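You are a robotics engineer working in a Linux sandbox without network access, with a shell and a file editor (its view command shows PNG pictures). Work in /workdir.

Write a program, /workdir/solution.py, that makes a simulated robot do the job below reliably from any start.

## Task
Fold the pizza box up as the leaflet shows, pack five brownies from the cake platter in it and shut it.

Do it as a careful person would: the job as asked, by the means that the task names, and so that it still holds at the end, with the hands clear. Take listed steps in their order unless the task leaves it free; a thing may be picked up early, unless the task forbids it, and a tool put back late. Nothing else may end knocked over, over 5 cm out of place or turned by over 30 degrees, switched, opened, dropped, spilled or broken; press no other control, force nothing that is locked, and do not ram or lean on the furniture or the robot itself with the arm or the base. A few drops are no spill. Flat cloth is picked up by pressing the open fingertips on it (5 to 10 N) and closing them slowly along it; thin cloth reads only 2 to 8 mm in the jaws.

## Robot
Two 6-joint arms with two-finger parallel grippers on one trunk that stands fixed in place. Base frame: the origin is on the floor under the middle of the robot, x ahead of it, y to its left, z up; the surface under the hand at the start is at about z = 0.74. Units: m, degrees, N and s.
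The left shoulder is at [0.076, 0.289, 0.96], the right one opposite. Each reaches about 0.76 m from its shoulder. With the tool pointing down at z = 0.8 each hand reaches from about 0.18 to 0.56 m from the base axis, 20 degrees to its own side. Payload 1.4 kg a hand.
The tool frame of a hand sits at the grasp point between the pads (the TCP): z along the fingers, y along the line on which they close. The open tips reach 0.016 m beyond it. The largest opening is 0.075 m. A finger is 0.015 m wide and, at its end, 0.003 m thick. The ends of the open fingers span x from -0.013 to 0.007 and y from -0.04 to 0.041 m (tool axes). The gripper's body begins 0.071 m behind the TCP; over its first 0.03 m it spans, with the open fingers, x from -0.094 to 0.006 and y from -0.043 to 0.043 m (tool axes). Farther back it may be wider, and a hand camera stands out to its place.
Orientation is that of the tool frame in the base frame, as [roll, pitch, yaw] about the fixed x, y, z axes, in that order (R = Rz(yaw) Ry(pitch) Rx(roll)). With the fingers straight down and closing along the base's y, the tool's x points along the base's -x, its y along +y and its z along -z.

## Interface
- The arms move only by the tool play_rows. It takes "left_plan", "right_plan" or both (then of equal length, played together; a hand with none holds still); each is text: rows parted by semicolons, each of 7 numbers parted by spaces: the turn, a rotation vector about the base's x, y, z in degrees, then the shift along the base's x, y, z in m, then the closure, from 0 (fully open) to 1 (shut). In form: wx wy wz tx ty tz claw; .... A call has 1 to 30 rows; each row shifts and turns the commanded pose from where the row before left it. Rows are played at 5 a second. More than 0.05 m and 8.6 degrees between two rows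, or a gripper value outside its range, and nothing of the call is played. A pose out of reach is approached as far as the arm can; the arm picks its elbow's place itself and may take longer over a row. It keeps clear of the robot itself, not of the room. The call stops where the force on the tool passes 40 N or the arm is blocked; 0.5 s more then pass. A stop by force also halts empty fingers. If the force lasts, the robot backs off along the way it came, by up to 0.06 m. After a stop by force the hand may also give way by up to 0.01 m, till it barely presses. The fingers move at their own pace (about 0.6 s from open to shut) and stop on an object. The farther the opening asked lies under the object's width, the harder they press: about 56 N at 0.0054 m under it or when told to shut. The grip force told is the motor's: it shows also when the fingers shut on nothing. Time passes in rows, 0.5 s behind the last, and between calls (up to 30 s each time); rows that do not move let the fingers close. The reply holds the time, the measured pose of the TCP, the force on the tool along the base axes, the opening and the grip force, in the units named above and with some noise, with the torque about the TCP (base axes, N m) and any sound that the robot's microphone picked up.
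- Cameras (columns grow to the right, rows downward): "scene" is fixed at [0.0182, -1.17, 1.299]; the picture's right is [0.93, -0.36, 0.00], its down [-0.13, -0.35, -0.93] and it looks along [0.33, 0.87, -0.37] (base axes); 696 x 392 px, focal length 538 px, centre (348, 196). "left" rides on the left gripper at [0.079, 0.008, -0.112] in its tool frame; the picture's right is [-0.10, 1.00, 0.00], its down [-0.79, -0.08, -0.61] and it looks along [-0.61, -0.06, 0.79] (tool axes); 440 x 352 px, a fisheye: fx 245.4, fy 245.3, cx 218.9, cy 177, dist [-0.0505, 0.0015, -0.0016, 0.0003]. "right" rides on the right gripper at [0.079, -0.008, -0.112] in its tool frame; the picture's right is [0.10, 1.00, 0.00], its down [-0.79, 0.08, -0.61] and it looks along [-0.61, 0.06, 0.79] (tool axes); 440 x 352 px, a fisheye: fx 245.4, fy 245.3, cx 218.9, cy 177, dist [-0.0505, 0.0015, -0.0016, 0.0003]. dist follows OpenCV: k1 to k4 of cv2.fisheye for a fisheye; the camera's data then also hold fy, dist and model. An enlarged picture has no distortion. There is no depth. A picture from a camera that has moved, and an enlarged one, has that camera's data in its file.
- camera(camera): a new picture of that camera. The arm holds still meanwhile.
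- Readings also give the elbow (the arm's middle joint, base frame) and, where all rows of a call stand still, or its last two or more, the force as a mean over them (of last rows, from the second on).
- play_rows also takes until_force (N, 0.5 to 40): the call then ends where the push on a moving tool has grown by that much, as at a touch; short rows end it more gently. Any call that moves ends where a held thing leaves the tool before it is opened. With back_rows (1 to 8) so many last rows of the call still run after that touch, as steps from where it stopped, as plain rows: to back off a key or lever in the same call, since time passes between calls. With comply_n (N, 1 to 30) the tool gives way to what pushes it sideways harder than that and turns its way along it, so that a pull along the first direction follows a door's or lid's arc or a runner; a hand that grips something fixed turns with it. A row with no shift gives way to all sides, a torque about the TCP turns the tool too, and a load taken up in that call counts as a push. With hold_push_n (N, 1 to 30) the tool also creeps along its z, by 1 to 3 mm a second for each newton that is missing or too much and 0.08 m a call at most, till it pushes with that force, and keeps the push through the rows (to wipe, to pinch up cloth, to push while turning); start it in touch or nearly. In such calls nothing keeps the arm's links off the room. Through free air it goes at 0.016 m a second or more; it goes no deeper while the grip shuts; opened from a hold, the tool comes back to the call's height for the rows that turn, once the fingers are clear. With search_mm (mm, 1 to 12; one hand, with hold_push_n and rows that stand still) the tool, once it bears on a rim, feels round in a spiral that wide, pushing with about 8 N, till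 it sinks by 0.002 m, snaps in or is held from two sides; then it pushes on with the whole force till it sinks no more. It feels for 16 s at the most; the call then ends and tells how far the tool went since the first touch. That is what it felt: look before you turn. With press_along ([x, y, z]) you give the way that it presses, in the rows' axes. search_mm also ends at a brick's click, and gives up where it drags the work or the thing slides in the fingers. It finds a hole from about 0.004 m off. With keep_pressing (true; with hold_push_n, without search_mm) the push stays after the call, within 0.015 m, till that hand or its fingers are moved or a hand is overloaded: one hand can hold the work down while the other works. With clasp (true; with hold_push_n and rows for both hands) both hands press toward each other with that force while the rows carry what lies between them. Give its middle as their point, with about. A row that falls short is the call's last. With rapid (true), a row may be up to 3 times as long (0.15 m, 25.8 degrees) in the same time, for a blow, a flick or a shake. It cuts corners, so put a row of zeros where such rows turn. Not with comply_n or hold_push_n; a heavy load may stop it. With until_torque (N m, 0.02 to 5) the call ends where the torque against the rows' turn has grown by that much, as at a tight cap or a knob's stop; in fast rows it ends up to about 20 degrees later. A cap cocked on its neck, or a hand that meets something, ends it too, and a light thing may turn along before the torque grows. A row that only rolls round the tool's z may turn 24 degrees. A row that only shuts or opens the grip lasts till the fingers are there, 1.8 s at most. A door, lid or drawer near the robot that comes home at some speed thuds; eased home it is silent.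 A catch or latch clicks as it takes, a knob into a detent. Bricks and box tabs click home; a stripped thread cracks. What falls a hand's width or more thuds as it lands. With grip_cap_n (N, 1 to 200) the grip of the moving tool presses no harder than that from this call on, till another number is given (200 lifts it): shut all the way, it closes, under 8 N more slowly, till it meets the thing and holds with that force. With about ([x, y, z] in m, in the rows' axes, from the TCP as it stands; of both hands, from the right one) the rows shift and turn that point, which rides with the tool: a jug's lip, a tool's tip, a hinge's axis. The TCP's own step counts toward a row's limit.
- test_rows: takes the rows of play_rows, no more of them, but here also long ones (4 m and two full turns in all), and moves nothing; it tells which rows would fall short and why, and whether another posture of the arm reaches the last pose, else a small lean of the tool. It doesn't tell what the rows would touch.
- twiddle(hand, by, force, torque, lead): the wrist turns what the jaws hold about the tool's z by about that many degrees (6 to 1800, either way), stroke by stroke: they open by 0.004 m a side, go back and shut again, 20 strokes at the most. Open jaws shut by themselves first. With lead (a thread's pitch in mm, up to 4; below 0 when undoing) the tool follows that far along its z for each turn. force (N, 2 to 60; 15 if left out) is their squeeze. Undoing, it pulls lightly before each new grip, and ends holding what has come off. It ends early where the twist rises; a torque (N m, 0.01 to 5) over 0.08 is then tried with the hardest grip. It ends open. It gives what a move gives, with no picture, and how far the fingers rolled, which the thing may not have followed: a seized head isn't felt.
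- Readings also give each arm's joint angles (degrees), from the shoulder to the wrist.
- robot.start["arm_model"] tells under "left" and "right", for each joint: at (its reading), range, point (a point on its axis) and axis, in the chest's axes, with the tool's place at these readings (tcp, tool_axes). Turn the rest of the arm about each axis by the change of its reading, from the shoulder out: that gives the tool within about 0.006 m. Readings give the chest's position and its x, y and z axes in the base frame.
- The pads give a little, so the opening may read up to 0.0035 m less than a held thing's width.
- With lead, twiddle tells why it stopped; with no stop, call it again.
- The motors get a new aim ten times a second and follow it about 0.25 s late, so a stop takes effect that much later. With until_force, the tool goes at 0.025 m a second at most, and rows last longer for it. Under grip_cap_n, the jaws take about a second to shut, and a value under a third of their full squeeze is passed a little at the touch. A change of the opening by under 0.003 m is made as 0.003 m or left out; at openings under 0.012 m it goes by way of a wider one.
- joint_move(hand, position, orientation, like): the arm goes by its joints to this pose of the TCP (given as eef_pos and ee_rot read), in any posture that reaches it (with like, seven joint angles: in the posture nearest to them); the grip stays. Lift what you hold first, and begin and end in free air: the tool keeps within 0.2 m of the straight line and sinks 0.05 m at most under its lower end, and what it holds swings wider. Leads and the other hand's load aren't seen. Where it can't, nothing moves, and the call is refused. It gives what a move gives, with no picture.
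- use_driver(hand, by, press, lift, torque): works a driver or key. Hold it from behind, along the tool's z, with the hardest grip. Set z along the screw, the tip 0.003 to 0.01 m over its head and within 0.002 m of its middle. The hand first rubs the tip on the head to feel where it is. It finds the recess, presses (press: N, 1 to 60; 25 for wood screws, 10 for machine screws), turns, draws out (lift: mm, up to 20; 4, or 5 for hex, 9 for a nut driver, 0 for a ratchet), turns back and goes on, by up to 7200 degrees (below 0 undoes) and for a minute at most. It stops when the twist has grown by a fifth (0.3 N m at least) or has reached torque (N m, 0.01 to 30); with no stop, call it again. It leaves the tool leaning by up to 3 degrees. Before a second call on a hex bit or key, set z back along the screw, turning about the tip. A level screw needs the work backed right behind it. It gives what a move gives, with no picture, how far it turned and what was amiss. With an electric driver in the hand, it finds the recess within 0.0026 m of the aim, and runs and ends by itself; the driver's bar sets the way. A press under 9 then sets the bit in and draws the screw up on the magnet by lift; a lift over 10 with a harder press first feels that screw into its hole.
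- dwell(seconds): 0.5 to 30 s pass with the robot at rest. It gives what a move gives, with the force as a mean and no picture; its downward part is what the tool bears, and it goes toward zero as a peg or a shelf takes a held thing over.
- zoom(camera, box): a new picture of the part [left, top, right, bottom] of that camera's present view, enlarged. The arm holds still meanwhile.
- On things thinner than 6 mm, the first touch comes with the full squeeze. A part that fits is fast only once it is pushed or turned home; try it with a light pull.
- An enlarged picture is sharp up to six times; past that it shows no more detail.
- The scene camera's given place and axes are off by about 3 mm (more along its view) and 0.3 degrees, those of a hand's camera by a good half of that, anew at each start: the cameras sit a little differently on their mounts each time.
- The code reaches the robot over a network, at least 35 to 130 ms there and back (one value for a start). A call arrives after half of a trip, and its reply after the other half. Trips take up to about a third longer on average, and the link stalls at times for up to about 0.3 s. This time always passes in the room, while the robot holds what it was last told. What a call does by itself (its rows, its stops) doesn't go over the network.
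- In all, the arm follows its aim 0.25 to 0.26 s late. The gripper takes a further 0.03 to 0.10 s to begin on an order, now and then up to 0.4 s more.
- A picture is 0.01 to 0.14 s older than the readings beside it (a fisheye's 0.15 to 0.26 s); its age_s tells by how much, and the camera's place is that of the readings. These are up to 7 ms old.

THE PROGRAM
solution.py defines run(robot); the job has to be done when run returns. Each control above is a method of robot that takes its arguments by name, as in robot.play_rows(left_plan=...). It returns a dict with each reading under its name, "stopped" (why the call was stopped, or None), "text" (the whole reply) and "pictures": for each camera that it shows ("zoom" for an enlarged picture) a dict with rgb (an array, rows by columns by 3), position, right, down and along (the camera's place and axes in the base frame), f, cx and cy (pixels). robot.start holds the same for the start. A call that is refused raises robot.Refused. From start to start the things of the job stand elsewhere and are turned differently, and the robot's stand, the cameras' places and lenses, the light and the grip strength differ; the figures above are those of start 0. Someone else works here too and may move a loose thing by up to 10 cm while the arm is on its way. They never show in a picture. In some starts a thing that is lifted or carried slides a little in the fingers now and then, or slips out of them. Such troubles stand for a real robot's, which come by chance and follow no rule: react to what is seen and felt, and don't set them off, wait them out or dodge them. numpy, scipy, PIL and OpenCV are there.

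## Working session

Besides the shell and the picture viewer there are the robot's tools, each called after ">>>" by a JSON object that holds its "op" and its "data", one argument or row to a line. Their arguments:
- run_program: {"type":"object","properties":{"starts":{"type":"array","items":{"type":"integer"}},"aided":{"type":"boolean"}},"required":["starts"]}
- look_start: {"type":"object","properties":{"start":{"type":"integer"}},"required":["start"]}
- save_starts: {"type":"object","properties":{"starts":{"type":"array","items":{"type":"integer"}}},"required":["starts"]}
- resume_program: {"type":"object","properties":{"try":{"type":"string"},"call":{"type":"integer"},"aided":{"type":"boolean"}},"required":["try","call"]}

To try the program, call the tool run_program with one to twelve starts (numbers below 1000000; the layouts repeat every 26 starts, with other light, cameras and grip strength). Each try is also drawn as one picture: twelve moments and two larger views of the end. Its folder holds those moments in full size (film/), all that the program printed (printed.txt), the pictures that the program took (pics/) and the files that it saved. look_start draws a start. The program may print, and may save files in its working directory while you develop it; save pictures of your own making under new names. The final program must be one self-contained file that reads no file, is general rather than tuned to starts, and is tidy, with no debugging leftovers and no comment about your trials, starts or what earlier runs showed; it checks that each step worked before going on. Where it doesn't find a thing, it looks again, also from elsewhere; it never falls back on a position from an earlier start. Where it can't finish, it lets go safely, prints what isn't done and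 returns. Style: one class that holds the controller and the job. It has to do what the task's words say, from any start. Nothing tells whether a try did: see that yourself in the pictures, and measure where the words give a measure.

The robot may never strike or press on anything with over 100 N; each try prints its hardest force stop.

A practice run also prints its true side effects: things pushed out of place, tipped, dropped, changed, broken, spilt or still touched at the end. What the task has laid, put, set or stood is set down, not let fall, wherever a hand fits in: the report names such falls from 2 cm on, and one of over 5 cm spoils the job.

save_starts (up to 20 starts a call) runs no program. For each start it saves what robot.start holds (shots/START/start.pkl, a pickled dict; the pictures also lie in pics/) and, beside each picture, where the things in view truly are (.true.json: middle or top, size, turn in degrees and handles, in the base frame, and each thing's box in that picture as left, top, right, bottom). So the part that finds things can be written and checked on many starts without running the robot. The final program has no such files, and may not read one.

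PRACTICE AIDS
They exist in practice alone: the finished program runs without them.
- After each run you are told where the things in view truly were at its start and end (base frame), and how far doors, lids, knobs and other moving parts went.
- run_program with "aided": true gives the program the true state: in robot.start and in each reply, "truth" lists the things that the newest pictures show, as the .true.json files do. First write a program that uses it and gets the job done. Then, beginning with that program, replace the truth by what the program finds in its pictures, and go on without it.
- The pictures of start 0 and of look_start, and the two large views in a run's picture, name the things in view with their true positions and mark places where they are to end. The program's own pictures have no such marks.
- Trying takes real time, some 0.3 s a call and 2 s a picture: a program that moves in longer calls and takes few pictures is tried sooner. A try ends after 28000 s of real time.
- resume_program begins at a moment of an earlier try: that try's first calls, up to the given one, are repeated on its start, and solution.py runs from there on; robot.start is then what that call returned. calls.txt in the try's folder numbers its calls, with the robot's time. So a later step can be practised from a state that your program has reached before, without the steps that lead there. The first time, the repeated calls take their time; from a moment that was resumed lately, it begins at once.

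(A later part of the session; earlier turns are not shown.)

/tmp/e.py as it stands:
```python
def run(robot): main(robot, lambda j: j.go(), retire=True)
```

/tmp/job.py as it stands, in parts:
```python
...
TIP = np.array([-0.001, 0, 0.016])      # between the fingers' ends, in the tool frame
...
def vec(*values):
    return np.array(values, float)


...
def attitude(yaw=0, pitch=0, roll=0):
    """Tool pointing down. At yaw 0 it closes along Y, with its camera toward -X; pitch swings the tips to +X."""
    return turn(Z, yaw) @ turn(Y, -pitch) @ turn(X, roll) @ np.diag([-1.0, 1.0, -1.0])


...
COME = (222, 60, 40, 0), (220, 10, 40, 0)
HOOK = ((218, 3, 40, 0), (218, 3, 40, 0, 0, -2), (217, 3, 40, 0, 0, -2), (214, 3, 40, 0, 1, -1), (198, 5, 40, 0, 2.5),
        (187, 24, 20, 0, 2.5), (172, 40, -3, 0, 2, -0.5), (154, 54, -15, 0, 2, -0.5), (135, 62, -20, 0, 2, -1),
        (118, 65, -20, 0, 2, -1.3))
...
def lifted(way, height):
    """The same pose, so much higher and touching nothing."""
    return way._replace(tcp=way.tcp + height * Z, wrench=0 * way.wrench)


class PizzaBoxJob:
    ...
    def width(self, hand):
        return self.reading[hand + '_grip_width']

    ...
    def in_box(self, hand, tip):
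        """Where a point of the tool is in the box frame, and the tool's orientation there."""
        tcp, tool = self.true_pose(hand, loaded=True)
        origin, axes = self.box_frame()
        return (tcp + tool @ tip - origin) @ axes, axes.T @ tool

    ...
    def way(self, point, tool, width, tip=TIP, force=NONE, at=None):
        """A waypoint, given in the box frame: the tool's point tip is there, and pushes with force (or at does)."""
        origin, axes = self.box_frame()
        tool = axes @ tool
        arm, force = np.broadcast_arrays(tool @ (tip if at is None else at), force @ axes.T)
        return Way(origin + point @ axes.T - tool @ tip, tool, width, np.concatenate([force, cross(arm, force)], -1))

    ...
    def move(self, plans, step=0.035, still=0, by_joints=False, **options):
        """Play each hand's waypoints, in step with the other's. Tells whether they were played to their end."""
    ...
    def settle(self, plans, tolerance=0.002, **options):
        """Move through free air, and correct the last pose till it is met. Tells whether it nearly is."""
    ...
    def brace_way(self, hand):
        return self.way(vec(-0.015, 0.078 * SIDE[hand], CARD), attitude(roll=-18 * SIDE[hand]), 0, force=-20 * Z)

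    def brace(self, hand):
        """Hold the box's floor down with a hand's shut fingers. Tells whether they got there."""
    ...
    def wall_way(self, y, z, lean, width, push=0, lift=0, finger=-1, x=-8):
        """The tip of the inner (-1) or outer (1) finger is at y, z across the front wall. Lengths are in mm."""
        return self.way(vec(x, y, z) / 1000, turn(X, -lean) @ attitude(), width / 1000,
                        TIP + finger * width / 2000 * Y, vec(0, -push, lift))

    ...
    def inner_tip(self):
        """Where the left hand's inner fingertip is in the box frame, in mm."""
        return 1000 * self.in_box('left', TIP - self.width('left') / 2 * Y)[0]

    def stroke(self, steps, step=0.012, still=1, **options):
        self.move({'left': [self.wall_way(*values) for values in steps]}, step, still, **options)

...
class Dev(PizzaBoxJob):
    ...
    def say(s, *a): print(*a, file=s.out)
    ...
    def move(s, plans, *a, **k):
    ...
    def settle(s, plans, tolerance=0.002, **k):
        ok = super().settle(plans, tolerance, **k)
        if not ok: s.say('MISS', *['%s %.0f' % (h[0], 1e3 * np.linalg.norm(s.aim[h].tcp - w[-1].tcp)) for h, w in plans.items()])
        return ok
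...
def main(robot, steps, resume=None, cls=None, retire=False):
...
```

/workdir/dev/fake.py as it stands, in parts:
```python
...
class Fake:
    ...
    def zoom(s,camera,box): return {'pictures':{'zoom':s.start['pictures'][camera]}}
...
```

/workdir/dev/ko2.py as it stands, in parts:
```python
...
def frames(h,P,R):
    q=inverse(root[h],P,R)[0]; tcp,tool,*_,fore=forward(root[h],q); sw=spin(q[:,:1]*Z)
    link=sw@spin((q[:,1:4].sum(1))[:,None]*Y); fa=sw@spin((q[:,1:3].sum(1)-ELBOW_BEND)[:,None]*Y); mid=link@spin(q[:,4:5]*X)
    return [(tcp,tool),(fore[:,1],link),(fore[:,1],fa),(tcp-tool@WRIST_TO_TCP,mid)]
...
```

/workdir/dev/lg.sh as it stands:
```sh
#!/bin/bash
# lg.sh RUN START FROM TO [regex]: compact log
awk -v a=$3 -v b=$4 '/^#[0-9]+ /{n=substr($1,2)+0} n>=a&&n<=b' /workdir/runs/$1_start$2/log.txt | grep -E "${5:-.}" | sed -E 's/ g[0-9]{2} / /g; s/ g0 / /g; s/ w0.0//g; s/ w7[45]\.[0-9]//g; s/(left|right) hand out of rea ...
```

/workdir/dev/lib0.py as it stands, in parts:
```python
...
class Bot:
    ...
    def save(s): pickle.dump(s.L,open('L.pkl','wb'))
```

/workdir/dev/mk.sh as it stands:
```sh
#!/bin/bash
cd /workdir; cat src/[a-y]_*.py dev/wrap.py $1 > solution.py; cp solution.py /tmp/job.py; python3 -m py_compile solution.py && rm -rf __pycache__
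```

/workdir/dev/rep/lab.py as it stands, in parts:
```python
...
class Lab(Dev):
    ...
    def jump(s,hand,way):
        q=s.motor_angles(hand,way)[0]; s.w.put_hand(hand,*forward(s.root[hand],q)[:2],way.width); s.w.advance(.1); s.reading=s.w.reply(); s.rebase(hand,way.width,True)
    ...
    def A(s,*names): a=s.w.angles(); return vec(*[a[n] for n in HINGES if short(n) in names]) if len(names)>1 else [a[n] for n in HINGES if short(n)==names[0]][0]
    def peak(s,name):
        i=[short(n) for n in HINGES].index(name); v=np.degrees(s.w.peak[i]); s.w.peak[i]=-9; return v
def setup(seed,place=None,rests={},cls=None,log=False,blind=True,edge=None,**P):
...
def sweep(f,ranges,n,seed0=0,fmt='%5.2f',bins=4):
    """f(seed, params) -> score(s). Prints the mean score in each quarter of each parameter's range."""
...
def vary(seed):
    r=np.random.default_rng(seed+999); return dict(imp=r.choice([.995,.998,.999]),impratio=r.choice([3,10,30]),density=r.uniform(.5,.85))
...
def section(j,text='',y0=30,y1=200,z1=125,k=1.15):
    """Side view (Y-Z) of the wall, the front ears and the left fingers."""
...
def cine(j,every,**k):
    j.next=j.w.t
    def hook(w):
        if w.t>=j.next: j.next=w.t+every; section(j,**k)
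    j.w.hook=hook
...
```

```bash
cd /workdir; W=190 dev/lg.sh 060 5 153 185; echo; W=190 dev/lg.sh 060 12 166 199
```

```text
#153 fold_ear SEE l ok 0.63 110 est 374,-1,-0.5 WT~2(10)±2 IW~17(7)±3 fS~72(72)±2 fFE~68(66)±2 fBE~91(87)±3 nS~77(76)±1 nFE~63(65)±19 nBE~75(86)±19
MARK stage4 #153 nBE=86 nFE=65 nS=76 WT=10 IW=7 fFE=66 fS=72 fBE=87
PLAN arrange s12 - l
#154 arrange |l -6,225,61 F1,0,0 
#155 arrange SEE l ok 0.87 156 est 374,-3,-0.3 WT~2(10)±2 IW~17(7)±2 fS~73(72)±1 fFE~68(66)±2 fBE~90(87)±3 nS~77(76)±1 nFE~58(65)±18 nBE~65(86)±17
#156 roll |l -7,222,11 F0,0,0 
#157 roll |l -8,219,10 F-1,-0,0 
#158 stroke IW=22 WT=78 FW=22 |l -11,126,64 F-1,6,1 
#159 stroke IW=9 WT=38 FW=4 |l -8,173,7 F-0,0,-0 
#160 stroke WT=36 FW=80 nFE=86 fFE=86 nS=69 |l -9,109,47 F-1,4,0 
#161 stroke FW=38 nFE=65 fFE=66 |l -10,163,62 w40.2 F-1,0,-0 
#162 stroke WT=50 IW=11 FW=76 nFE=87 fFE=88 |l -8,82,77 w55.1 F1,1,0 
#163 stroke WT=64 IW=20 FW=85 nFE=115 fFE=116 nS=77 |l -8,65,60 w56.2 g6 F-1,-3,16 
#164 stroke WT=66 FW=93 nFE=129 fFE=130 nS=83 |l -9,59,54 w42.7 g4 F-1,7,7 
#165 stroke WT=53 IW=13 FW=91 nFE=98 fFE=102 |l -9,69,64 w42.4 g2 F0,5,0 
#166 stroke IW=48 WT=46 nFE=107 fFE=104 |l -9,62,52 w34.8 g1 F-2,10,17 
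#167 stroke WT=68 IW=50 FW=71 nFE=88 fFE=88 nS=90 |l -7,70,47 w55.1 g5 F0,-8,12 
#168 stroke B385,1,0.0 WT=60 IW=42 FW=91 nFE=96 fFE=96 nS=85 |l -9,61,47 w42.4 g3 F-1,7,3 
#170 recover B385,0,0.0 WT=48 IW=32 FW=87 nFE=89 fFE=90 |r -14,-79,3 F-1,-0,22 
#171 stroke WT=41 IW=29 FW=91 nFE=93 fFE=94 nS=84 |l -9,67,64 w41.8 g2 F1,4,-0 
#171 stroke |l -9,67,64 w41.8 g2 F1,4,-0 
#172 stroke B385,-1,0.0 IW=84 WT=40 fFE=93 |l -9,62,35 w35.6 g6 F-2,9,10 
#174 recover WT=50 IW=90 FW=88 nFE=89 fFE=89 nS=86 |r -14,-80,4 F1,0,21 
#175 stroke IW=91 WT=55 |l -8,71,25 w28.1 g2 F1,2,5 
#175 stroke |l -8,71,25 w28.1 g2 F1,2,5 
#176 seat IW=115 FW=90 WT=65 nS=88 |l -7,90,18 w8.9 F2,-6,6 
#177 seat IW=113 WT=67 |l -7,90,18 w8.6 F-0,-3,22 
#178 seat |l -6,90,18 w8.6 F2,-5,6 
#179 seat IW=112 WT=68 |l -9,91,16 w8.9 F-2,-1,28 
#180 seat |l -7,90,17 w8.6 F1,-5,5 
#181 seat |l -10,91,15 w8.9 F-1,-3,28 
#182 stroke IW=101 FW=89 WT=61 |l -9,77,10 w27.5 g1 F0,-2,-2 
#183 roll IW=66 WT=38 FW=51 nFE=77 nS=77 fFE=77 |l -12,83,97 w27.3 F-0,-1,-0 
MARK roll #183 nBE=86 nFE=77 nS=77 FW=51 WT=38 IW=66 fFE=77 fS=72 fBE=87
#184 let_go |r -16,-84,99 F0,-0,-0 
#185 park fS=77 |r -71,-447,217 F-0,1,0 

#166 stroke WT=69 IW=13 FW=91 nFE=124 fFE=124 nS=80 |l -5,66,58 w55.9 g5 F-0,-4,15 
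#167 stroke WT=71 FW=93 nFE=130 fFE=130 nS=84 |l -8,61,55 w42.6 g6 F-2,11,7 
#168 stroke WT=57 IW=9 FW=92 nFE=108 fFE=105 |l -7,70,66 w42.2 g3 F-0,6,3 
#169 stroke B384,15,4.0 IW=47 WT=48 nFE=112 fFE=107 |l -6,61,53 w35.9 F-1,11,20 
#170 stroke WT=69 FW=66 nFE=88 fFE=88 nS=90 |l -2,73,51 w53.1 g5 F1,-7,12 
#172 recover B385,12,4.0 WT=62 IW=42 FW=89 nFE=94 fFE=94 nS=85 |r -18,-76,2 F-0,1,21 
#173 stroke WT=61 FW=91 nFE=96 fFE=96 |l -6,59,49 w42.4 g3 F-1,5,2 
#173 stroke |l -6,59,49 w42.4 g3 F-1,5,2 
#174 stroke WT=48 IW=32 nFE=93 fFE=94 |l -6,67,61 w42.4 g2 F1,4,-1 
#175 stroke IW=80 WT=52 fFE=93 |l -6,64,31 w34.4 g6 F-2,9,9 
#177 recover B384,12,4.0 WT=60 FW=88 nFE=89 fFE=89 nS=86 |r -19,-76,3 F1,1,21 
#178 stroke IW=85 WT=68 nS=87 |l -5,73,21 w26.2 g3 F1,0,4 
#178 stroke |l -5,73,21 w26.2 g3 F1,0,4 
#179 seat IW=109 FW=90 WT=69 |l -4,91,19 w9.7 F1,-3,6 
#180 seat IW=108 WT=73 nS=88 |l -4,90,17 w8.8 F-1,-3,22 
#181 seat |l -3,90,18 w9.0 F1,-4,6 
#182 seat IW=106 WT=74 |l -6,91,15 w9.2 F-1,-2,28 
#183 seat IW=107 WT=73 |l -3,91,17 w8.8 F2,-4,6 
#184 seat IW=103 WT=77 |l -5,91,15 w9.0 F-1,-1,27 
#185 stroke WT=75 |l -12,84,10 w26.0 F-0,0,-0 
#186 roll |l -9,85,96 w26.0 F-1,0,-1 
MARK roll #186 nBE=85 nS=88 fBE=90 nFE=90 IW=104 WT=75 FW=90 fS=71 fFE=90
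#187 let_go |r -23,-80,93 F-0,0,-1 
#188 park fS=88 |r -73,-457,222 w73.1 F1,-1,1 
#189 inspect |l -38,121,147 w73.1 F1,-0,-0 
#190 inspect SEE l FAIL 0.18 30 anew est 359,8,2.0 FW~70(90)±12 WT~60(75)±8 IW~85(104)±15 fS~74(88)±3 fFE~68(90)±3 fBE~93(90)±6 nS~74(88)±2 nFE~15(90)±2 nBE~79(85)±7
#191 overhead |l -78,55,207 w73.1 F-0,-1,-1 
#192 inspect SEE l ok 0.72 192 est 357,3,2.3 FW~87(90)±1 WT~58(75)±8 IW~85(104)±15 fS~80(88)±2 fFE~68(90)±3 fBE~92(90)±6 nS~74(88)±2 nFE~15(90)±2 nBE~79(85)±7
PLAN arrange s12 - l -0.016
#193 arrange |l -18,95,103 F0,1,0 
#194 arrange SEE l ok 0.70 106 est 359,3,1.9 FW~89(90)±1 WT~90(75)±2 IW~90(104)±2 fS~87(88)±1 fFE~90(90)±2 fBE~92(90)±6 nS~89(88)±1 nFE~90(90)±2 nBE~79(85)±7
#195 lock |l -15,92,74 F-1,-1,0 
#196 lock |l -17,96,70 F-1,-1,1 
#197 lock WT=77 IW=102 |l -18,96,54 F-1,-1,10 
#198 lock WT=89 IW=90 |l -19,95,53 F-0,-1,27 heard: click, click
#199 lock |l -17,97,118 F0,-0,-1 
MARK stage5 #199 nBE=85 nS=89 fBE=90 nFE=90 IW=90 WT=89 FW=89 fS=89 fFE=90
MARK end #199 nBE=85 nS=89 fBE=90 nFE=90 IW=90 WT=89 FW=89 fS=89 fFE=90
```

```bash
cd /workdir; cat > /tmp/x1.py <<'E'
CORNER = vec(-0.094, 0, -0.071)
class Exp(Dev):
    def FINGER(s, h): return -s.width(h) / 2 * Y * (h == 'left')
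    def palm(s, x, z, width, press=0, pitch=-27):
        return s.way(vec(x, 98, z) / 1000, attitude(0, pitch), width / 1000, force=-press * Z, at=CORNER)
def steps(j):
    j.move({'left': [j.palm(-8, 22, 13, 0, 0)]}, step=0.008, still=2, grip_cap_n=200)
    j.move({'left': [j.palm(-55, 30, 13, 0, -14), j.palm(-55, 32, 13)]}, step=0.012, still=2)
    j.robot.zoom(camera='scene', box=[250, 60, 560, 260])
    for z in (26, 20, 14):
        j.move({'left': [j.palm(-55, z, 13)]}, step=0.006, still=2); j.say('corner', j.in_box('left', CORNER)[0] * 1e3, j.reading['left_ft_torque'])
        if j.reading['left_contact_force'][2] > 4: break
    j.robot.zoom(camera='scene', box=[250, 60, 560, 260])
    z = j.in_box('left', TIP)[0][2] * 1e3
    for p in (8, 16, 22, 28):
        j.move({'left': [j.palm(-55, z - 2, 0, p)]}, step=0.012, still=4, grip_cap_n=8); j.say('corner', j.in_box('left', CORNER)[0] * 1e3, j.reading['left_ft_torque'])
        if j.clicks >= 2: break
    j.move({'left': [j.palm(-55, z + 5, 25, 0)]}, step=0.012, still=2, grip_cap_n=200)
def run(robot): main(robot, steps, '060', cls=Exp)
E
dev/mk.sh /tmp/x1.py
```

```text
(no output)
```

>>> {"op": "resume_program", "data": {
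  "try": "060_start5",
  "call": 176,
  "aided": true
}}

```text
start 5: the program ran to its end; ended at 347 s after 11 calls; force stops 0; side effects: bake box is still touched; picture: runs/061_start5/film.png
truly, at the start (base frame, m): pizza box middle [0.426, -0.003, 0.741], turned -179.0 degrees; brownie middle [0.616, 0.11, 0.757], turned -87.0 degrees; pizza box inside top [0.426, -0.005, 0.743], turned -179.0 degrees; brownie middle [0.616, -0.122, 0.757], turned -88.0 degrees; brownie middle [0.615, -0.2, 0.757], turned -87.0 degrees; brownie middle [0.614, 0.033, 0.757], turned -92.0 degrees; brownie middle [0.615, -0.045, 0.757], turned -91.0 degrees; pizza box right back ear middle [0.307, -0.133, 0.741], turned to 0.0 degrees (shut 90.0, open 0.0); pizza box right front ear middle [0.3, 0.121, 0.741], turned to -0.0 degrees (shut 90.0, open 0.0); pizza box right lid wing middle [0.32, -0.259, 0.741], turned to 0.0 degrees (shut 90.0, open 0.0); pizza box right side middle [0.303, -0.006, 0.741], turned to 0.0 degrees (shut 90.0, open 0.0); pizza box back wall middle [0.429, -0.13, 0.741], turned to -0.0 degrees (shut 90.0, open 0.0); pizza box lid middle [0.432, -0.252, 0.741], turned to 0.0 degrees (shut 90.0, open 0.0); pizza box front wall middle [0.422, 0.124, 0.741], turned to -0.0 degrees (shut 90.0, open 0.0); pizza box wall top middle [0.422, 0.153, 0.741], turned to -0.0 degrees (shut 90.0, open 0.0); pizza box inner wall middle [0.421, 0.181, 0.741], turned to 0.0 degrees (shut 90.0, open 0.0)
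truly, at the end (base frame, m): pizza box middle [0.383, 0.0, 0.741], turned -179.0 degrees; brownie middle [0.616, 0.11, 0.757], turned -87.0 degrees; pizza box inside top [0.383, -0.002, 0.743], turned -179.0 degrees; brownie middle [0.616, -0.122, 0.757], turned -88.0 degrees; brownie middle [0.615, -0.2, 0.757], turned -87.0 degrees; brownie middle [0.614, 0.033, 0.757], turned -92.0 degrees; brownie middle [0.615, -0.045, 0.757], turned -91.0 degrees; pizza box right front ear middle [0.314, 0.097, 0.768], turned to 89.6 degrees (shut 90.0, open 0.0); pizza box front wall middle [0.382, 0.101, 0.767], turned to 89.5 degrees (shut 90.0, open 0.0); pizza box inner wall middle [0.382, 0.094, 0.769], turned to 99.3 degrees (shut 90.0, open 0.0); pizza box wall top middle [0.382, 0.098, 0.793], turned to 79.8 degrees (shut 90.0, open 0.0); pizza box back wall middle [0.385, -0.128, 0.741], turned to 0.0 degrees (shut 90.0, open 0.0); pizza box right back ear middle [0.316, -0.102, 0.768], turned to 85.6 degrees (shut 90.0, open 0.0); pizza box left back ear middle [0.453, -0.099, 0.768], turned to 87.3 degrees (shut 90.0, open 0.0); pizza box left front ear middle [0.449, 0.099, 0.768], turned to 89.6 degrees (shut 90.0, open 0.0); pizza box right side middle [0.286, -0.002, 0.767], turned to 88.8 degrees (shut 90.0, open 0.0)
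truly, parts that move: pizza box right back ear turns from 90 (shut) to 0 (open) degrees: 0 at the start, -13.8 to 165.2 on the way, 85.6 at the end; pizza box right front ear turns from 90 (shut) to 0 (open) degrees: -0 at the start, -13.6 to 129.2 on the way, 89.6 at the end; pizza box right lid wing turns from 90 (shut) to 0 (open) degrees: 0 at the start, 0 to 0.6 on the way, 0.6 at the end; pizza box right side turns from 90 (shut) to 0 (open) degrees: 0 at the start, 0 to 143.6 on the way, 88.8 at the end; pizza box back wall turns from 90 (shut) to 0 (open) degrees: -0 at the start, -0.8 to 0.4 on the way, 0 at the end; pizza box lid turns from 90 (shut) to 0 (open) degrees: 0 at the start, -0.1 to 0.2 on the way, -0 at the end; pizza box front wall turns from 90 (shut) to 0 (open) degrees: -0 at the start, -0.1 to 93.3 on the way, 89.5 at the end; pizza box wall top turns from 90 (shut) to 0 (open) degrees: -0 at the start, -0 to 80.2 on the way, 79.8 at the end
MARK end #187 t347 nBE=86 nFE=90 nS=89 FW=90 WT=80 IW=99 fFE=90 fS=72 fBE=87;
```

```bash
cd /workdir; cat runs/061_start5/log.txt | cut -c1-170; ls runs/061_start5/pics | tail -5
```

```text
resumed at call 176 t 329.6 329.6
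#177 t332 steps:1842 B385,-1,0.0 IW=106 FW=89 WT=67 nBE=86 nFE=90 fFE=90 fBE=87 nS=88 |l -8,87,19 w13.5 g2 F0,0,-0 
#178 t334 steps:1843 B383,0,1.0 WT=65 IW=107 |l -30,84,26 w13.0 g2 F2,-1,-0 
#180 t336 steps:1846  |l -33,85,24 w13.0 g2 F2,-0,1 
corner [85.6 93.4 70.1] [0.0, -0.08, -0.01]
#181 t337 steps:1846 IW=108 |l -36,84,21 w13.0 g2 F2,-1,2 
corner [83.1 93.6 65. ] [-0.01, -0.04, 0.01]
#182 t339 steps:1846  |l -39,84,18 w13.0 g2 F2,-0,4 
corner [80.9 94.  60.4] [-0.04, -0.38, 0.08]
#184 t341 steps:1851 IW=113 WT=67 |l -39,87,18 w9.2 g8 F3,-1,10 
corner [80.7 94.3 60.4] [0.1, -0.72, -0.09]
#185 t343 steps:1851 IW=108 WT=72 |l -39,87,18 w9.5 g8 F1,-0,19 
corner [80.9 93.9 59.8] [0.07, -2.08, -0.04]
#186 t345 steps:1851 IW=100 WT=80 |l -40,87,16 w9.5 g9 F5,-1,25  heard: click, click
corner [79.9 94.1 58.2] [0.16, -1.98, -0.2]
#187 t347 steps:1853  |l -49,84,23 w25.4 g0 F1,0,-0 
MARK end #187 t347 nBE=86 nFE=90 nS=89 FW=90 WT=80 IW=99 fFE=90 fS=72 fBE=87
215_zoom.json
215_zoom.png
219_zoom.json
219_zoom.png
```

View /workdir/runs/061_start5/pics/219_zoom.png

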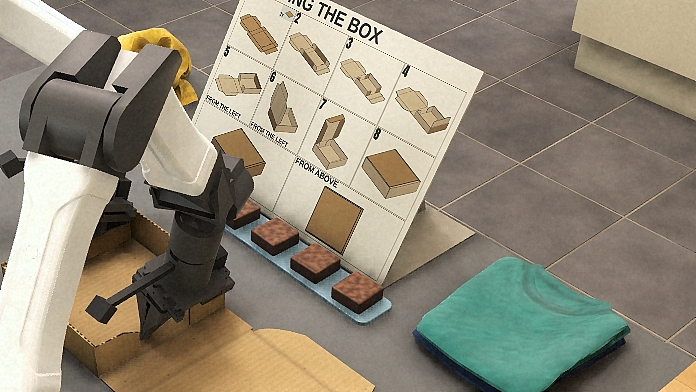

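```bash
cd /workdir; cat /tmp/s13.py; cat /tmp/s2.py; cat dev/rep/lab.py; cat /tmp/sub.py
```

```text
exec(open('/tmp/s2.py').read().rsplit("def chain",1)[0])
def ready(seed,**o):
    j=prep(seed,**o); j.stroke(HOOK,still=0); j.stroke(DUCK,.025,0); j.stroke(RAISE); j.stroke(SHIFT,.02,0); return j
full=lambda s:(tuple(s)+(0,0,-1)[len(s)-4:])
X0=np.array([full(s) for s in OVER[1:]+PRESS+HOLD+EASE+FOLD+DESCEND],float)
def rest(j,x,say=False,cycles=2):
    T={}; p0=j.w.place()
    def note(t): T[t]=np.r_[j.A('FW','WT','IW'),j.A('fFE'),j.A('nFE'),j.A('fS'),j.A('nS'),j.inner_tip()[1:],1e3*np.hypot(*(j.w.place()-p0)[:2])]; say and print(t,T[t].round(),con(j)); return T[t]
    j.stroke([OVER[0],*x[:2]],.008); note('over')
    for n in range(cycles):
        j.stroke(x[2:3],.008); note('press'); j.stroke(x[3:5]); note('hold'); j.stroke(x[5:6]); e=note('ease'); j.stroke(x[6:8]); note('fold')
        if j.inner_tip()[2]<44: break
    j.stroke(x[8:9],.008); a=note('desc'); g=a[0]>75 and a[1]+a[2]>120
    if g: j.seat(); a=note('seat')
    return .3*g+.5*(j.clicks>0)+.2*g*min(T['desc'][1],88)/88-.15*n-.01*min(max(e[3:5].max()-92,0),20)-.015*min(max(a[-1]-3,0),20),g,j.clicks>0,n,a[-1]
if __name__=='__main__':
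    t=time.time(); R=pmap(lambda s:rest(ready(s),X0),range(100,130)); print(np.array(R,float).round(2).T,np.mean(R,0),time.time()-t)
exec(open('/workdir/dev/rep/lab.py').read())
def prep(seed,S=None,log=False,mixed=None,ear=None):
    r=np.random.default_rng(seed); u=r.uniform; E=u(61,71); E=ear or E; S=S or u(72,79); m=u()<.1 if mixed is None else mixed
    j=setup(seed,(.37+u(-.025,.015),u(-.03,.03),u(-4,4)),dict(fS=S+u(-2,2)+1,nS=S+u(-2,2)+1,fFE=E+u(-3,3),nFE=E+u(-3,3),fBE=88,nBE=88,FW=0,WT=u(6,10) if m else u(9,16),IW=u(3,7) if m else u(0,3)),edge=.58,log=log,
            mu_card=u(.38,.65),mu_pad=u(.9,1.25),fw=u(.7,.95),moment=u(.95,1.25),band=u(.08,.14),soft=u(.3,.45),r0=r.choice([20,30,60]),**vary(seed))
    j.jump('right',lifted(j.brace_way('right'),.02)); j.jump('left',lifted(j.wall_way(*COME[1]),.01)); j.brace('right')
    j.settle({'left':[j.wall_way(*COME[1])]},.002); j.clicks=0; return j
def chain(j,hook,rais,press=PRESS,desc=DESCEND,say=False):
    T=[]
    def note(t): T.append(np.r_[j.A('FW','WT','IW'),j.A('fFE'),j.A('nFE'),j.inner_tip()[1:]]); say and print(t,T[-1].round())
    j.move({'left':[j.wall_way(*s) for s in hook]},step=.012); note('hook'); b=0
    for s in rais: b=j.steer(s,b); note('raise')
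    if sum(T[-1][:3])<130: return T
    for extra in (0,5):
        for n,s in enumerate(press): b=j.steer(s,b,extra*(n>0)); note('press')
        if j.inner_tip()[2]<44: break
    j.steer(desc,b); note('desc'); return T
def good(T): a=T[-1]; return a[0]>75 and a[1]+a[2]>140
def fam(k):
    d,e=k['d'],k['e']
    hook=HOOK[:4]+((201,5,40,0,2.5),(197,30,20,0,2.5),(186-d*.7,54-d*.7,-5,0,2,-.5),(161-d*.2,75-d,-20,0,1.6,-1),(132+d*.2,82-d,-24,0,1.3,-1),(112+d*.5,78-d*.8,-24,0,1.2,-1.3),(101+d*.6,74-d*.6,-15,0,1.2,-1.8))
    rais=(((101+e*.5,73-e*.7,15,50,.1+k['F'],-.5),(96+e*.7,71-e*.7,36,70,.3+k['F'],-2.2)),((81+k['g'],75-k['g'],50,55,3.3,-.2),))
    return hook,rais
def f(seed,k):
    j=prep(seed); T=chain(j,*fam(k)); g=good(T)
    if g: j.seat()
    return T[0][1]/100,sum(T[1][:3])>125,sum(T[2][:3])>130 and T[2][0]>70,g,j.clicks>0
if __name__=='__main__':
    sweep(f,dict(d=(0,10),e=(0,10),F=(0,1),g=(0,6)),120,100,fmt="%4.2f")
# stage experiments in the replica, with an oracle in place of the pictures
import sys,os,time,io; os.environ['OMP_NUM_THREADS']=os.environ['OPENBLAS_NUM_THREADS']='1'
sys.path[:0]=['/workdir/dev/rep','/tmp']
import world, job, multiprocessing as mp
from job import *
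cv2.setNumThreads(1); os.makedirs('/tmp/rep/x',exist_ok=True); os.chdir('/tmp/rep/x')
class Lab(Dev):
    NOISE=1.0; ANGLE=2.0
    def keep(s): pass
    def learn_fingertips(s,*a): pass
    def snap(s,hand): s.reading={**s.reading,**s.robot.camera(camera=hand)}; return s.reading['pictures'][hand]
    def observe(s,hand,picture):
        if not s.w.blind: return super().observe(hand,picture)
        w,r=s.w,s.rng; o,R=w.box(); p=w.place(); tilt=np.arcsin(-R[2,1]); s.reset(TILT,tilt if s.state[TILT] else 0,0.01*(s.state[TILT]>0))
        o=o+R@(0.103*Y)-turn(Z,p[2])@(0.103*Y)
        s.reset(BOX,vec(*o[:2],np.radians(p[2]))+(s.bias+r.normal(size=3)*.6)*vec(.0012,.0012,.006)*s.NOISE,[.001,.001,.005])
        for h,a in w.angles().items():
            if s.doubt(h)>1 or abs(a-s.angle(h))>5: s.expect(h,a+r.normal()*s.ANGLE*(abs(a)>3),2)
        s.sighted.add(hand); s.say(s.head(),'SEE'); return True
    def jump(s,hand,way):
        q=s.motor_angles(hand,way)[0]; s.w.put_hand(hand,*forward(s.root[hand],q)[:2],way.width); s.w.advance(.1); s.reading=s.w.reply(); s.rebase(hand,way.width,True)
    def shot(s,text=''):
        if s.views is None: return
        im=np.concatenate([s.w.view(**v) for v in s.views],0); a=s.w.angles()
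        for k,t in enumerate(('%.1f %s'%(s.w.t,text),' '.join('%s%.0f'%(n,s.A(n)) for n in s.show))): cv2.putText(im,t,(2,11+12*k),0,.38,(255,255,0),1)
        s.frames.append(im)
    def film(s,every,views,show):
        s.views,s.show=views,show; s.next=0
        def hook(w):
            if every and w.t>=s.next: s.next=w.t+every; s.shot()
        s.w.hook=hook
    def save(s,cols=5,name='/tmp/a.png',pick=slice(None)):
        F=s.frames[pick]; F=F+[0*F[0]]*(-len(F)%cols); cv2.imwrite(name,np.concatenate([np.concatenate(F[i:i+cols],1) for i in range(0,len(F),cols)],0)[...,::-1])
    def A(s,*names): a=s.w.angles(); return vec(*[a[n] for n in HINGES if short(n) in names]) if len(names)>1 else [a[n] for n in HINGES if short(n)==names[0]][0]
    def peak(s,name):
        i=[short(n) for n in HINGES].index(name); v=np.degrees(s.w.peak[i]); s.w.peak[i]=-9; return v
def setup(seed,place=None,rests={},cls=None,log=False,blind=True,edge=None,**P):
    w=world.World(seed,blind=blind,**P); rests={[n for n in HINGES if short(n)==k][0]:v for k,v in rests.items()}
    if edge is not None:
        dx=edge-(w.m.geom('platter').pos[0]-.035)
        for g in ('table','platter'): w.m.geom(g).pos[0]+=dx
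        for i in range(5): w.d.qpos[w.m.jnt_qposadr[w.m.body('b%d'%i).jntadr[0]]]+=dx
        w.m.bvh_aabb[w.m.body_bvhadr[0]:][:w.m.body_bvhnum[0],3]+=abs(dx)
    j=(cls or Lab)(w); j.w=w; j.rng=r=np.random.default_rng(seed+77); j.bias=r.normal(size=3); j.frames=[]; j.views=None
    j.out=sys.stdout if log is True else open(log or '/dev/null','w')
    for h in HANDS:
        j.reset(ARM[h],w.err[h]+np.r_[np.zeros(12),r.normal(size=3)*.001*j.NOISE,np.zeros(6)],ARM_SPREAD*.1); j.jump(h,Way(vec(.3,.45*SIDE[h],.98),attitude(),OPEN,np.zeros(6)))
    if place is not None or rests: w.set_box(w.place() if place is None else vec(*place),rests); w.advance(.6)
    j.platter_edge=w.m.geom('platter').pos[0]-.036; j.table_edge=j.platter_edge-.35
    j.loose=[vec(*w.d.body('b%d'%i).xpos[:2],0,.9) for i in range(5)]
    b=w.blind; w.blind=True; j.observe('left',None); j.observe('right',None); w.blind=b; w.peak[:]=0; j.reading=w.reply(); return j
def _call(a):
    try: return _F(*a) if isinstance(a,tuple) else _F(a)
    except GiveUp as e: return 'GIVEUP %s'%e
def pmap(f,args):
    global _F; _F=f
    with mp.get_context('fork').Pool(2) as p: return p.map(_call,list(args),1)
def tips(j,h):
    p,R=j.w.tool(h); o,B=j.w.box(); w=j.w.d.qpos[j.w.fq[h]]
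    return [((p+R@vec(-.001,k*(w[i]+.001),.016)-o)@B*1e3) for i,k in enumerate((1,-1))]
def con(j,least=.5,skip=('table',)):
    nm=lambda n:short(n) if n in HINGES else n.replace('left','L').replace('right','R')
    return ' '.join('%s/%s:%.0f'%(nm(a),nm(b),v) for (a,b),v in j.w.contacts(least).items() if not(('table' in (a,b) or 'platter' in (a,b)) and not(a[:4] in('left','righ') or b[:4] in('left','righ'))))
def sweep(f,ranges,n,seed0=0,fmt='%5.2f',bins=4):
    """f(seed, params) -> score(s). Prints the mean score in each quarter of each parameter's range."""
    r=np.random.default_rng(seed0+5); K=[{k:(v[r.integers(len(v))] if isinstance(v,list) else r.uniform(*v)) for k,v in ranges.items()} for _ in range(n)]
    t=time.time(); R=pmap(f,[(seed0+i,k) for i,k in enumerate(K)]); ok=[i for i,x in enumerate(R) if not isinstance(x,str)]; S=np.array([R[i] for i in ok],float).reshape(len(ok),-1); K=[K[i] for i in ok]
    print('n',len(ok),'of',n,'mean',*[fmt%v for v in S.mean(0)],'%.0fs'%(time.time()-t)); pickle.dump((K,S,ok),open('/tmp/sweep.pkl','wb'))
    for k,v in ranges.items():
        b=np.array([v.index(x[k]) if isinstance(v,list) else int((x[k]-v[0])/(v[1]-v[0])*bins) for x in K]); m=len(v) if isinstance(v,list) else bins
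        print('%-8s %-18s'%(k,str(v).replace(' ','')),' | '.join(' '.join(fmt%S[b==i,c].mean() for i in range(m) if (b==i).any()) for c in range(S.shape[1])),flush=True)
    return K,S
def vary(seed):
    r=np.random.default_rng(seed+999); return dict(imp=r.choice([.995,.998,.999]),impratio=r.choice([3,10,30]),density=r.uniform(.5,.85))
def marg(cond=lambda k,s,i:True,fmt='%5.2f',bins=4):
    K,S,ok=pickle.load(open('/tmp/sweep.pkl','rb')); I=[n for n in range(len(K)) if cond(K[n],S[n],ok[n])]; K=[K[n] for n in I]; S=S[I]; print('n',len(I),'mean',*[fmt%v for v in S.mean(0)])
    for k in K[0]:
        v=[x[k] for x in K]; u=sorted(set(v),key=str if isinstance(v[0],str) else None); b=np.array([u.index(x) for x in v]) if len(u)<8 else np.argsort(np.argsort(v))*bins//len(v)
        print('%-8s %-18s'%(k,str(u).replace(' ','') if len(u)<8 else '%.3g..%.3g'%(u[0],u[-1])),' | '.join(' '.join(fmt%S[b==i,c].mean() for i in range(b.max()+1)) for c in range(S.shape[1])))
def section(j,text='',y0=30,y1=200,z1=125,k=1.15):
    """Side view (Y-Z) of the wall, the front ears and the left fingers."""
    w=j.w; o,B=w.box(); im=np.full((int(z1*k)+6,int((y1-y0)*k),3),255,np.uint8); px=lambda P:np.round(np.c_[(P[:,1]*1e3-y0)*k,(z1-P[:,2]*1e3)*k]*8).astype(np.int32)
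    def geom(g,c,fill):
        m,d=w.m,w.d; t=m.geom_type[g]
        v=m.mesh_vert[m.mesh_vertadr[m.geom_dataid[g]]:][:m.mesh_vertnum[m.geom_dataid[g]]] if t==7 else m.geom_size[g]*np.array(list(product((-1,1),repeat=3)))
        H=cv2.convexHull(px((v@d.geom_xmat[g].reshape(3,3).T+d.geom_xpos[g]-o)@B))
        cv2.fillPoly(im,[H],c,cv2.LINE_AA,3) if fill else cv2.polylines(im,[H],True,c,1,cv2.LINE_AA,3)
    for name,c,fill in (('floor',(200,170,120),1),('front wall',(200,120,0),1),('wall top',(0,0,0),1),('inner wall',(0,150,0),1),('far front ear',(255,0,0),0),('near front ear',(0,0,255),0),('leftf1',(90,90,90),0),('leftf-1',(90,90,90),0),('rightf1',(190,90,190),0),('rightf-1',(190,90,190),0)):
        for g in np.nonzero(w.m.geom_bodyid==w.m.body(name).id)[0]: geom(g,c,fill)
    a=j.A('FW','WT','IW'); cv2.putText(im,'%.0f %.0f %.0f E%.0f %.0f'%(*a,j.A('fFE'),j.A('nFE')),(2,10),0,.36,(0,0,0),1); cv2.putText(im,'%.1f S%.0f %.0f %s'%(w.t,j.A('fS'),j.A('nS'),text),(2,22),0,.36,(0,0,0),1); im[:,-1]=0; im[-1]=0; j.frames.append(im)
def cine(j,every,**k):
    j.next=j.w.t
    def hook(w):
        if w.t>=j.next: j.next=w.t+every; section(j,**k)
    j.w.hook=hook
def fresh(f,args):
    """Each call in a new fork, so that prepared worlds stay as they are."""
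    global _F; _F=f
    with mp.get_context('fork').Pool(2,maxtasksperchild=1) as p: return p.map(_call,list(args),1)
def evolve(f,x,sigma,worlds,gens,pairs=24,rate=.5,name='/tmp/evo',fmt=lambda x:x.round(1).tolist()):
    """f(world, x) -> (score, extras...). Antithetic search; sigma 0 keeps an entry fixed."""
    r=np.random.default_rng(int(time.time())); x=np.array(x,float); sigma=np.array(sigma,float); v=0*x; t=time.time()
    for g in range(gens):
        if os.path.exists(name+'.stop'): break
        E=r.normal(size=(pairs,)+x.shape); W=r.permutation(np.arange(max(pairs,worlds))%worlds)[:pairs]
        R=fresh(f,[(w,x+k*sigma*e) for w,e in zip(W,E) for k in (1,-1)]); n=max(len(a) for a in R if not isinstance(a,str)); R=np.array([[0]*n if isinstance(a,str) else a for a in R],float)
        d=R[0::2,0]-R[1::2,0]; d=np.clip(d/(np.abs(d).mean()+.05),-2.5,2.5); v=.4*v+rate*np.tensordot(d,E,1)/pairs; x=x+sigma*v
        print(g,'%.0fs'%(time.time()-t),R.mean(0).round(2),flush=True); np.save(name+'.npy',x)
    return x
def sub(f,a,b,n=1):
    f='/workdir/src/'+f; s=open(f).read(); assert s.count(a)>=1,(f,a); assert n==0 or s.count(a)==n,(f,a,s.count(a)); open(f,'w').write(s.replace(a,b))
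def cut(f,a,b,new):
    "replace from the start of a up to the start of b (None = end)"
    f='/workdir/src/'+f; s=open(f).read(); i=s.index(a); k=len(s) if b is None else s.index(b,i+1); open(f,'w').write(s[:i]+new+s[k:])
```

```bash
cd /workdir; W=170 dev/lg.sh 060 21 140 175 | grep -v -E 'PLAN|recover'; W=170 dev/lg.sh 060 8 193 206| grep -v -E 'PLAN|recover'
```

```text
#140 brace |r -16,-77,5 F-1,0,22 
#141 brace SEE l ok 0.75 198 est 371,4,1.1 WT~2(1)±2 IW~12(13)±4 fS~73(72)±1 fFE~71(68)±1 fBE~90(86)±4 nS~68(68)±1 nFE~-1(-3)±0 nBE~82(86)±14
#142 fold_ear |l -154,120,55 F1,1,0 
#143 fold_ear nFE=123 nS=74 |l -67,76,45 F-1,1,0 
#144 fold_ear nFE=63 |l -64,133,124 F0,-1,-2 
#145 fold_ear SEE l ok 0.75 151 est 372,4,1.3 WT~2(1)±2 IW~14(13)±4 fS~73(72)±2 fFE~71(68)±2 fBE~90(86)±4 nS~72(74)±1 nFE~62(63)±20 nBE~84(86)±14
MARK stage4 #145 nBE=86 nFE=63 nS=74 IW=13 fFE=68 fS=72 fBE=86
#146 arrange |l -7,224,62 F-0,0,0 
#147 arrange SEE l ok 0.86 165 est 371,3,1.2 WT~2(1)±2 IW~12(13)±3 fS~74(72)±1 fFE~71(68)±2 fBE~90(86)±4 nS~72(74)±1 nFE~54(63)±18 nBE~72(86)±12
#148 roll |l -8,221,12 F0,1,0 
#149 stroke IW=81 WT=17 FW=27 |l -11,127,65 F-1,3,0 
#150 stroke B384,6,1.0 IW=39 WT=5 FW=6 |l -8,173,9 F-1,2,1 
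#151 stroke B384,4,1.0 WT=6 FW=87 nFE=90 fFE=89 nS=68 |l -7,103,55 F-1,3,3 
#152 stroke WT=5 FW=41 nFE=64 fFE=68 |l -10,159,64 w39.9 F-1,-1,-2 
#153 stroke WT=7 IW=47 FW=84 nFE=87 fFE=87 |l -8,81,79 w54.8 F1,1,0 
#154 stroke WT=9 IW=64 FW=94 nFE=109 fFE=107 nS=72 |l -8,64,64 w55.9 g5 F0,-3,16 
#155 stroke WT=14 IW=63 FW=96 nFE=115 fFE=113 nS=74 |l -9,58,61 w42.4 F-0,10,8 
#156 stroke WT=7 IW=48 nFE=113 |l -9,66,72 w42.6 g1 F-0,6,3 
#157 stroke IW=61 WT=14 FW=102 nFE=140 fFE=138 nS=71 |l -8,52,56 w35.3 F-1,9,17 
#158 stroke WT=13 IW=72 FW=92 nFE=129 fFE=126 nS=68 |l -7,65,59 w55.2 g6 F0,-5,15 
#159 stroke WT=12 FW=99 nFE=141 fFE=138 nS=74 |l -8,56,55 w42.4 g3 F-0,7,6 
#160 stroke WT=7 IW=47 FW=97 nFE=123 fFE=119 |l -9,65,71 w42.0 g1 F0,4,2 
#161 stroke IW=64 WT=13 FW=104 nFE=148 fFE=148 nS=70 |l -8,51,54 w34.2 F-2,10,17 
#162 stroke IW=72 FW=95 nFE=139 fFE=137 nS=67 |l -7,62,57 w54.0 g6 F-1,-7,14 
#163 stroke WT=10 IW=71 FW=101 nFE=146 fFE=144 nS=71 |l -9,54,54 w42.6 g6 F-1,5,3 
#164 stroke WT=6 IW=44 FW=99 nFE=127 fFE=126 |l -8,64,71 w41.8 g1 F0,3,2 
#165 stroke WT=15 IW=70 FW=106 nFE=158 fFE=158 nS=68 |l -8,51,48 w34.9 g1 F-2,8,14 
#166 stroke WT=12 IW=74 |l -4,59,51 w28.8 g7 F0,-0,15 
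#167 seat WT=10 IW=76 |l -5,63,51 w23.1 F-0,-4,18 
#168 seat |l -6,64,51 w22.3 F-2,-3,17 
#169 seat WT=9 IW=79 nFE=160 fFE=160 |l -4,65,51 w21.0 F1,-3,18 
#170 stroke WT=10 IW=64 FW=94 nFE=117 fFE=116 |l -5,78,61 w25.8 F1,-0,2 
#171 roll IW=45 WT=5 FW=61 nFE=96 nS=69 fFE=96 |l -9,87,102 w25.8 F-1,-1,0 
MARK roll #171 nBE=86 nFE=96 nS=69 FW=61 WT=5 IW=45 fFE=96 fS=72 fBE=86
#172 let_go |r -18,-76,102 F0,-0,-1 
#173 park fS=70 |r -83,-450,221 F-1,1,-0 
#174 inspect |l -33,127,153 w72.9 F-0,1,-1 
#175 inspect SEE l FAIL 0.54 58 anew est 371,3,1.2 FW~45(61)±14 WT~40(5)±10 IW~30(45)±22 fS~74(70)±2 fFE~71(96)±3 fBE~90(86)±4 nS~72(69)±2 nFE~54(96)±19 nBE~72(86)±12
#193 fold_ear SEE l ok 0.75 76 est 324,2,-6.3 WT~1(9)±2 IW~9(1)±3 fS~76(77)±2 fFE~72(67)±4 fBE~84(87)±3 nS~75(77)±1 nFE~62(67)±20 nBE~87(84)±3
MARK stage4 #193 WT=9 nFE=67 fFE=67 nS=77 fS=77 fBE=87 nBE=84
#194 arrange |l -8,222,60 F1,-0,0 
#195 arrange SEE l ok 0.79 110 est 324,0,-6.3 WT~1(9)±2 IW~8(1)±3 fS~78(77)±1 fFE~72(67)±4 fBE~84(87)±3 nS~76(77)±1 nFE~60(67)±19 nBE~86(84)±3
#196 roll |l -9,220,10 F-0,1,1 
#197 stroke B332,1,-6.0 WT=44 |l -8,111,62 F-1,1,0 
#198 stroke WT=22 |l -7,170,9 F-1,1,2 
#199 stroke B332,1,-7.0 WT=33 |l -9,95,48 F0,0,-1 
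#200 stroke |l -9,159,63 w40.0 F-0,-0,-0 
#201 stroke |l -9,77,79 w55.1 F0,0,-0 
#202 stroke WT=23 |l -17,104,19 w54.7 F0,-3,6 
#203 stroke WT=33 |l -13,42,45 w41.8 F-1,0,-1 
#204 stroke |l -13,53,75 w41.8 F-2,-1,1 
#205 stroke |l 2,21,20 w32.9 F-2,-0,-0 
#206 stroke |l -11,71,11 w29.9 F-0,-1,-1 
```

```bash
cd /workdir; dev/mk.sh /tmp/e.py; cat > /tmp/s14.py <<'E'
exec(open('/workdir/dev/rep/lab.py').read())
def prep(seed,log=False,kind=None):
    r=np.random.default_rng(seed); u=r.uniform; E=u(61,71); S=u(70,79); kind=seed%3 if kind is None else kind
    WT,IW=((u(9,16),u(0,3)),(u(5,10),u(5,11)),(u(0,2),u(10,15)))[kind]
    j=setup(seed,(.37+u(-.025,.015),u(-.03,.03),u(-4,4)),dict(fS=S+u(-2,2)+1,nS=S+u(-2,2)+1,fFE=E+u(-3,3),nFE=E+u(-3,3),fBE=88,nBE=88,FW=0,WT=WT,IW=IW),edge=.58,log=log,
            mu_card=u(.45,.7),mu_pad=u(.9,1.25),fw=u(.7,1.15),moment=u(1.0,1.35),band=u(.08,.14),soft=u(.3,.45),r0=r.choice([20,30,60]),**vary(seed))
    j.jump('right',lifted(j.brace_way('right'),.02)); j.jump('left',lifted(j.wall_way(*COME[1]),.01)); j.brace('right')
    j.settle({'left':[j.wall_way(*COME[1])]},.002); j.clicks=0; return j
def hook(k):
    a,L,b=k['a'],k['L'],k['b']
    return HOOK[:6]+((172,38+a*.4,-3,0,2,-.5),(155,44+a,L*.8,0,2,-.5),(141+b*.3,43+a,L,0,2,-1.3),(131+b*.7,36+a*.7,L*k['m'],0,1.5,-2.5),(126+b,24,L*k['m']*.7,0,1,-k['F']*.7),(125+b,k['z'],L*k['m']*.5,0,0,-k['F']))
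def f(seed,k):
    j=prep(seed); j.stroke(hook(k)); a=j.A('FW','WT','IW'); p=[j.peak(n) for n in('FW','WT','IW')]
    j.stroke([(140,60,-5,0),(140,90,0,0)],.025); r=j.A('FW','WT','IW')
    return min(p[1:])/100,min(p[1:])>65,p[0]/100,r[1:].sum()/100
if __name__=='__main__':
    sweep(f,dict(a=(-4,10),L=(-35,-10),b=(-3,9),m=(0,1.2),F=(3,10),z=(10,20)),120,100,fmt="%4.2f")
E
python3 /tmp/s14.py
```

```text
n 120 of 120 mean 0.40 0.25 0.07 0.92 55s
a        (-4,10)            0.34 0.37 0.47 0.43 | 0.12 0.23 0.35 0.32 | 0.05 0.05 0.09 0.10 | 0.95 0.95 0.95 0.81
L        (-35,-10)          0.40 0.41 0.34 0.44 | 0.21 0.29 0.18 0.31 | 0.08 0.06 0.07 0.08 | 0.89 0.87 0.96 0.96
b        (-3,9)             0.47 0.41 0.34 0.35 | 0.39 0.27 0.17 0.09 | 0.07 0.07 0.07 0.06 | 0.98 0.95 0.89 0.84
m        (0,1.2)            0.38 0.41 0.39 0.44 | 0.25 0.26 0.17 0.32 | 0.07 0.07 0.07 0.08 | 0.91 0.96 0.88 0.94
F        (3,10)             0.36 0.42 0.39 0.43 | 0.11 0.30 0.28 0.30 | 0.06 0.07 0.08 0.07 | 0.70 0.82 0.99 1.14
z        (10,20)            0.40 0.44 0.36 0.40 | 0.28 0.29 0.22 0.19 | 0.07 0.06 0.08 0.07 | 0.97 1.02 0.80 0.85
```

```bash
cd /workdir; cat > /tmp/t.py <<'E'
exec(open('/tmp/s14.py').read().rsplit("if __name__",1)[0])
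F=[]
for seed in (102,103,104,107):
    j=prep(seed); j.stroke(hook(dict(a=4,L=-20,b=0,m=.7,F=8,z=14))[:5],still=0); cine(j,.42,y0=70,y1=215,z1=95,k=1.05); j.stroke(hook(dict(a=4,L=-20,b=0,m=.7,F=8,z=14))[5:]); section(j,y0=70,y1=215,z1=95,k=1.05); F+=(j.frames+[j.frames[-1]]*9)[:9]; print(con(j), j.inner_tip().round(), len(j.frames))
j.frames=F; j.save(9)
E
python3 /tmp/t.py
```

```text
floor/Rf-1:24 IW/Lf-1:5 [ -8. 121.  15.] 11
floor/Rf-1:24 IW/Lf-1:8 [-11. 150.  22.] 12
floor/Rf-1:21 FW/IW:16 IW/Lf-1:7 [ -9. 126.  11.] 11
floor/Rf-1:19 FW/IW:19 IW/Lf-1:6 [-12. 122.   9.] 11
```

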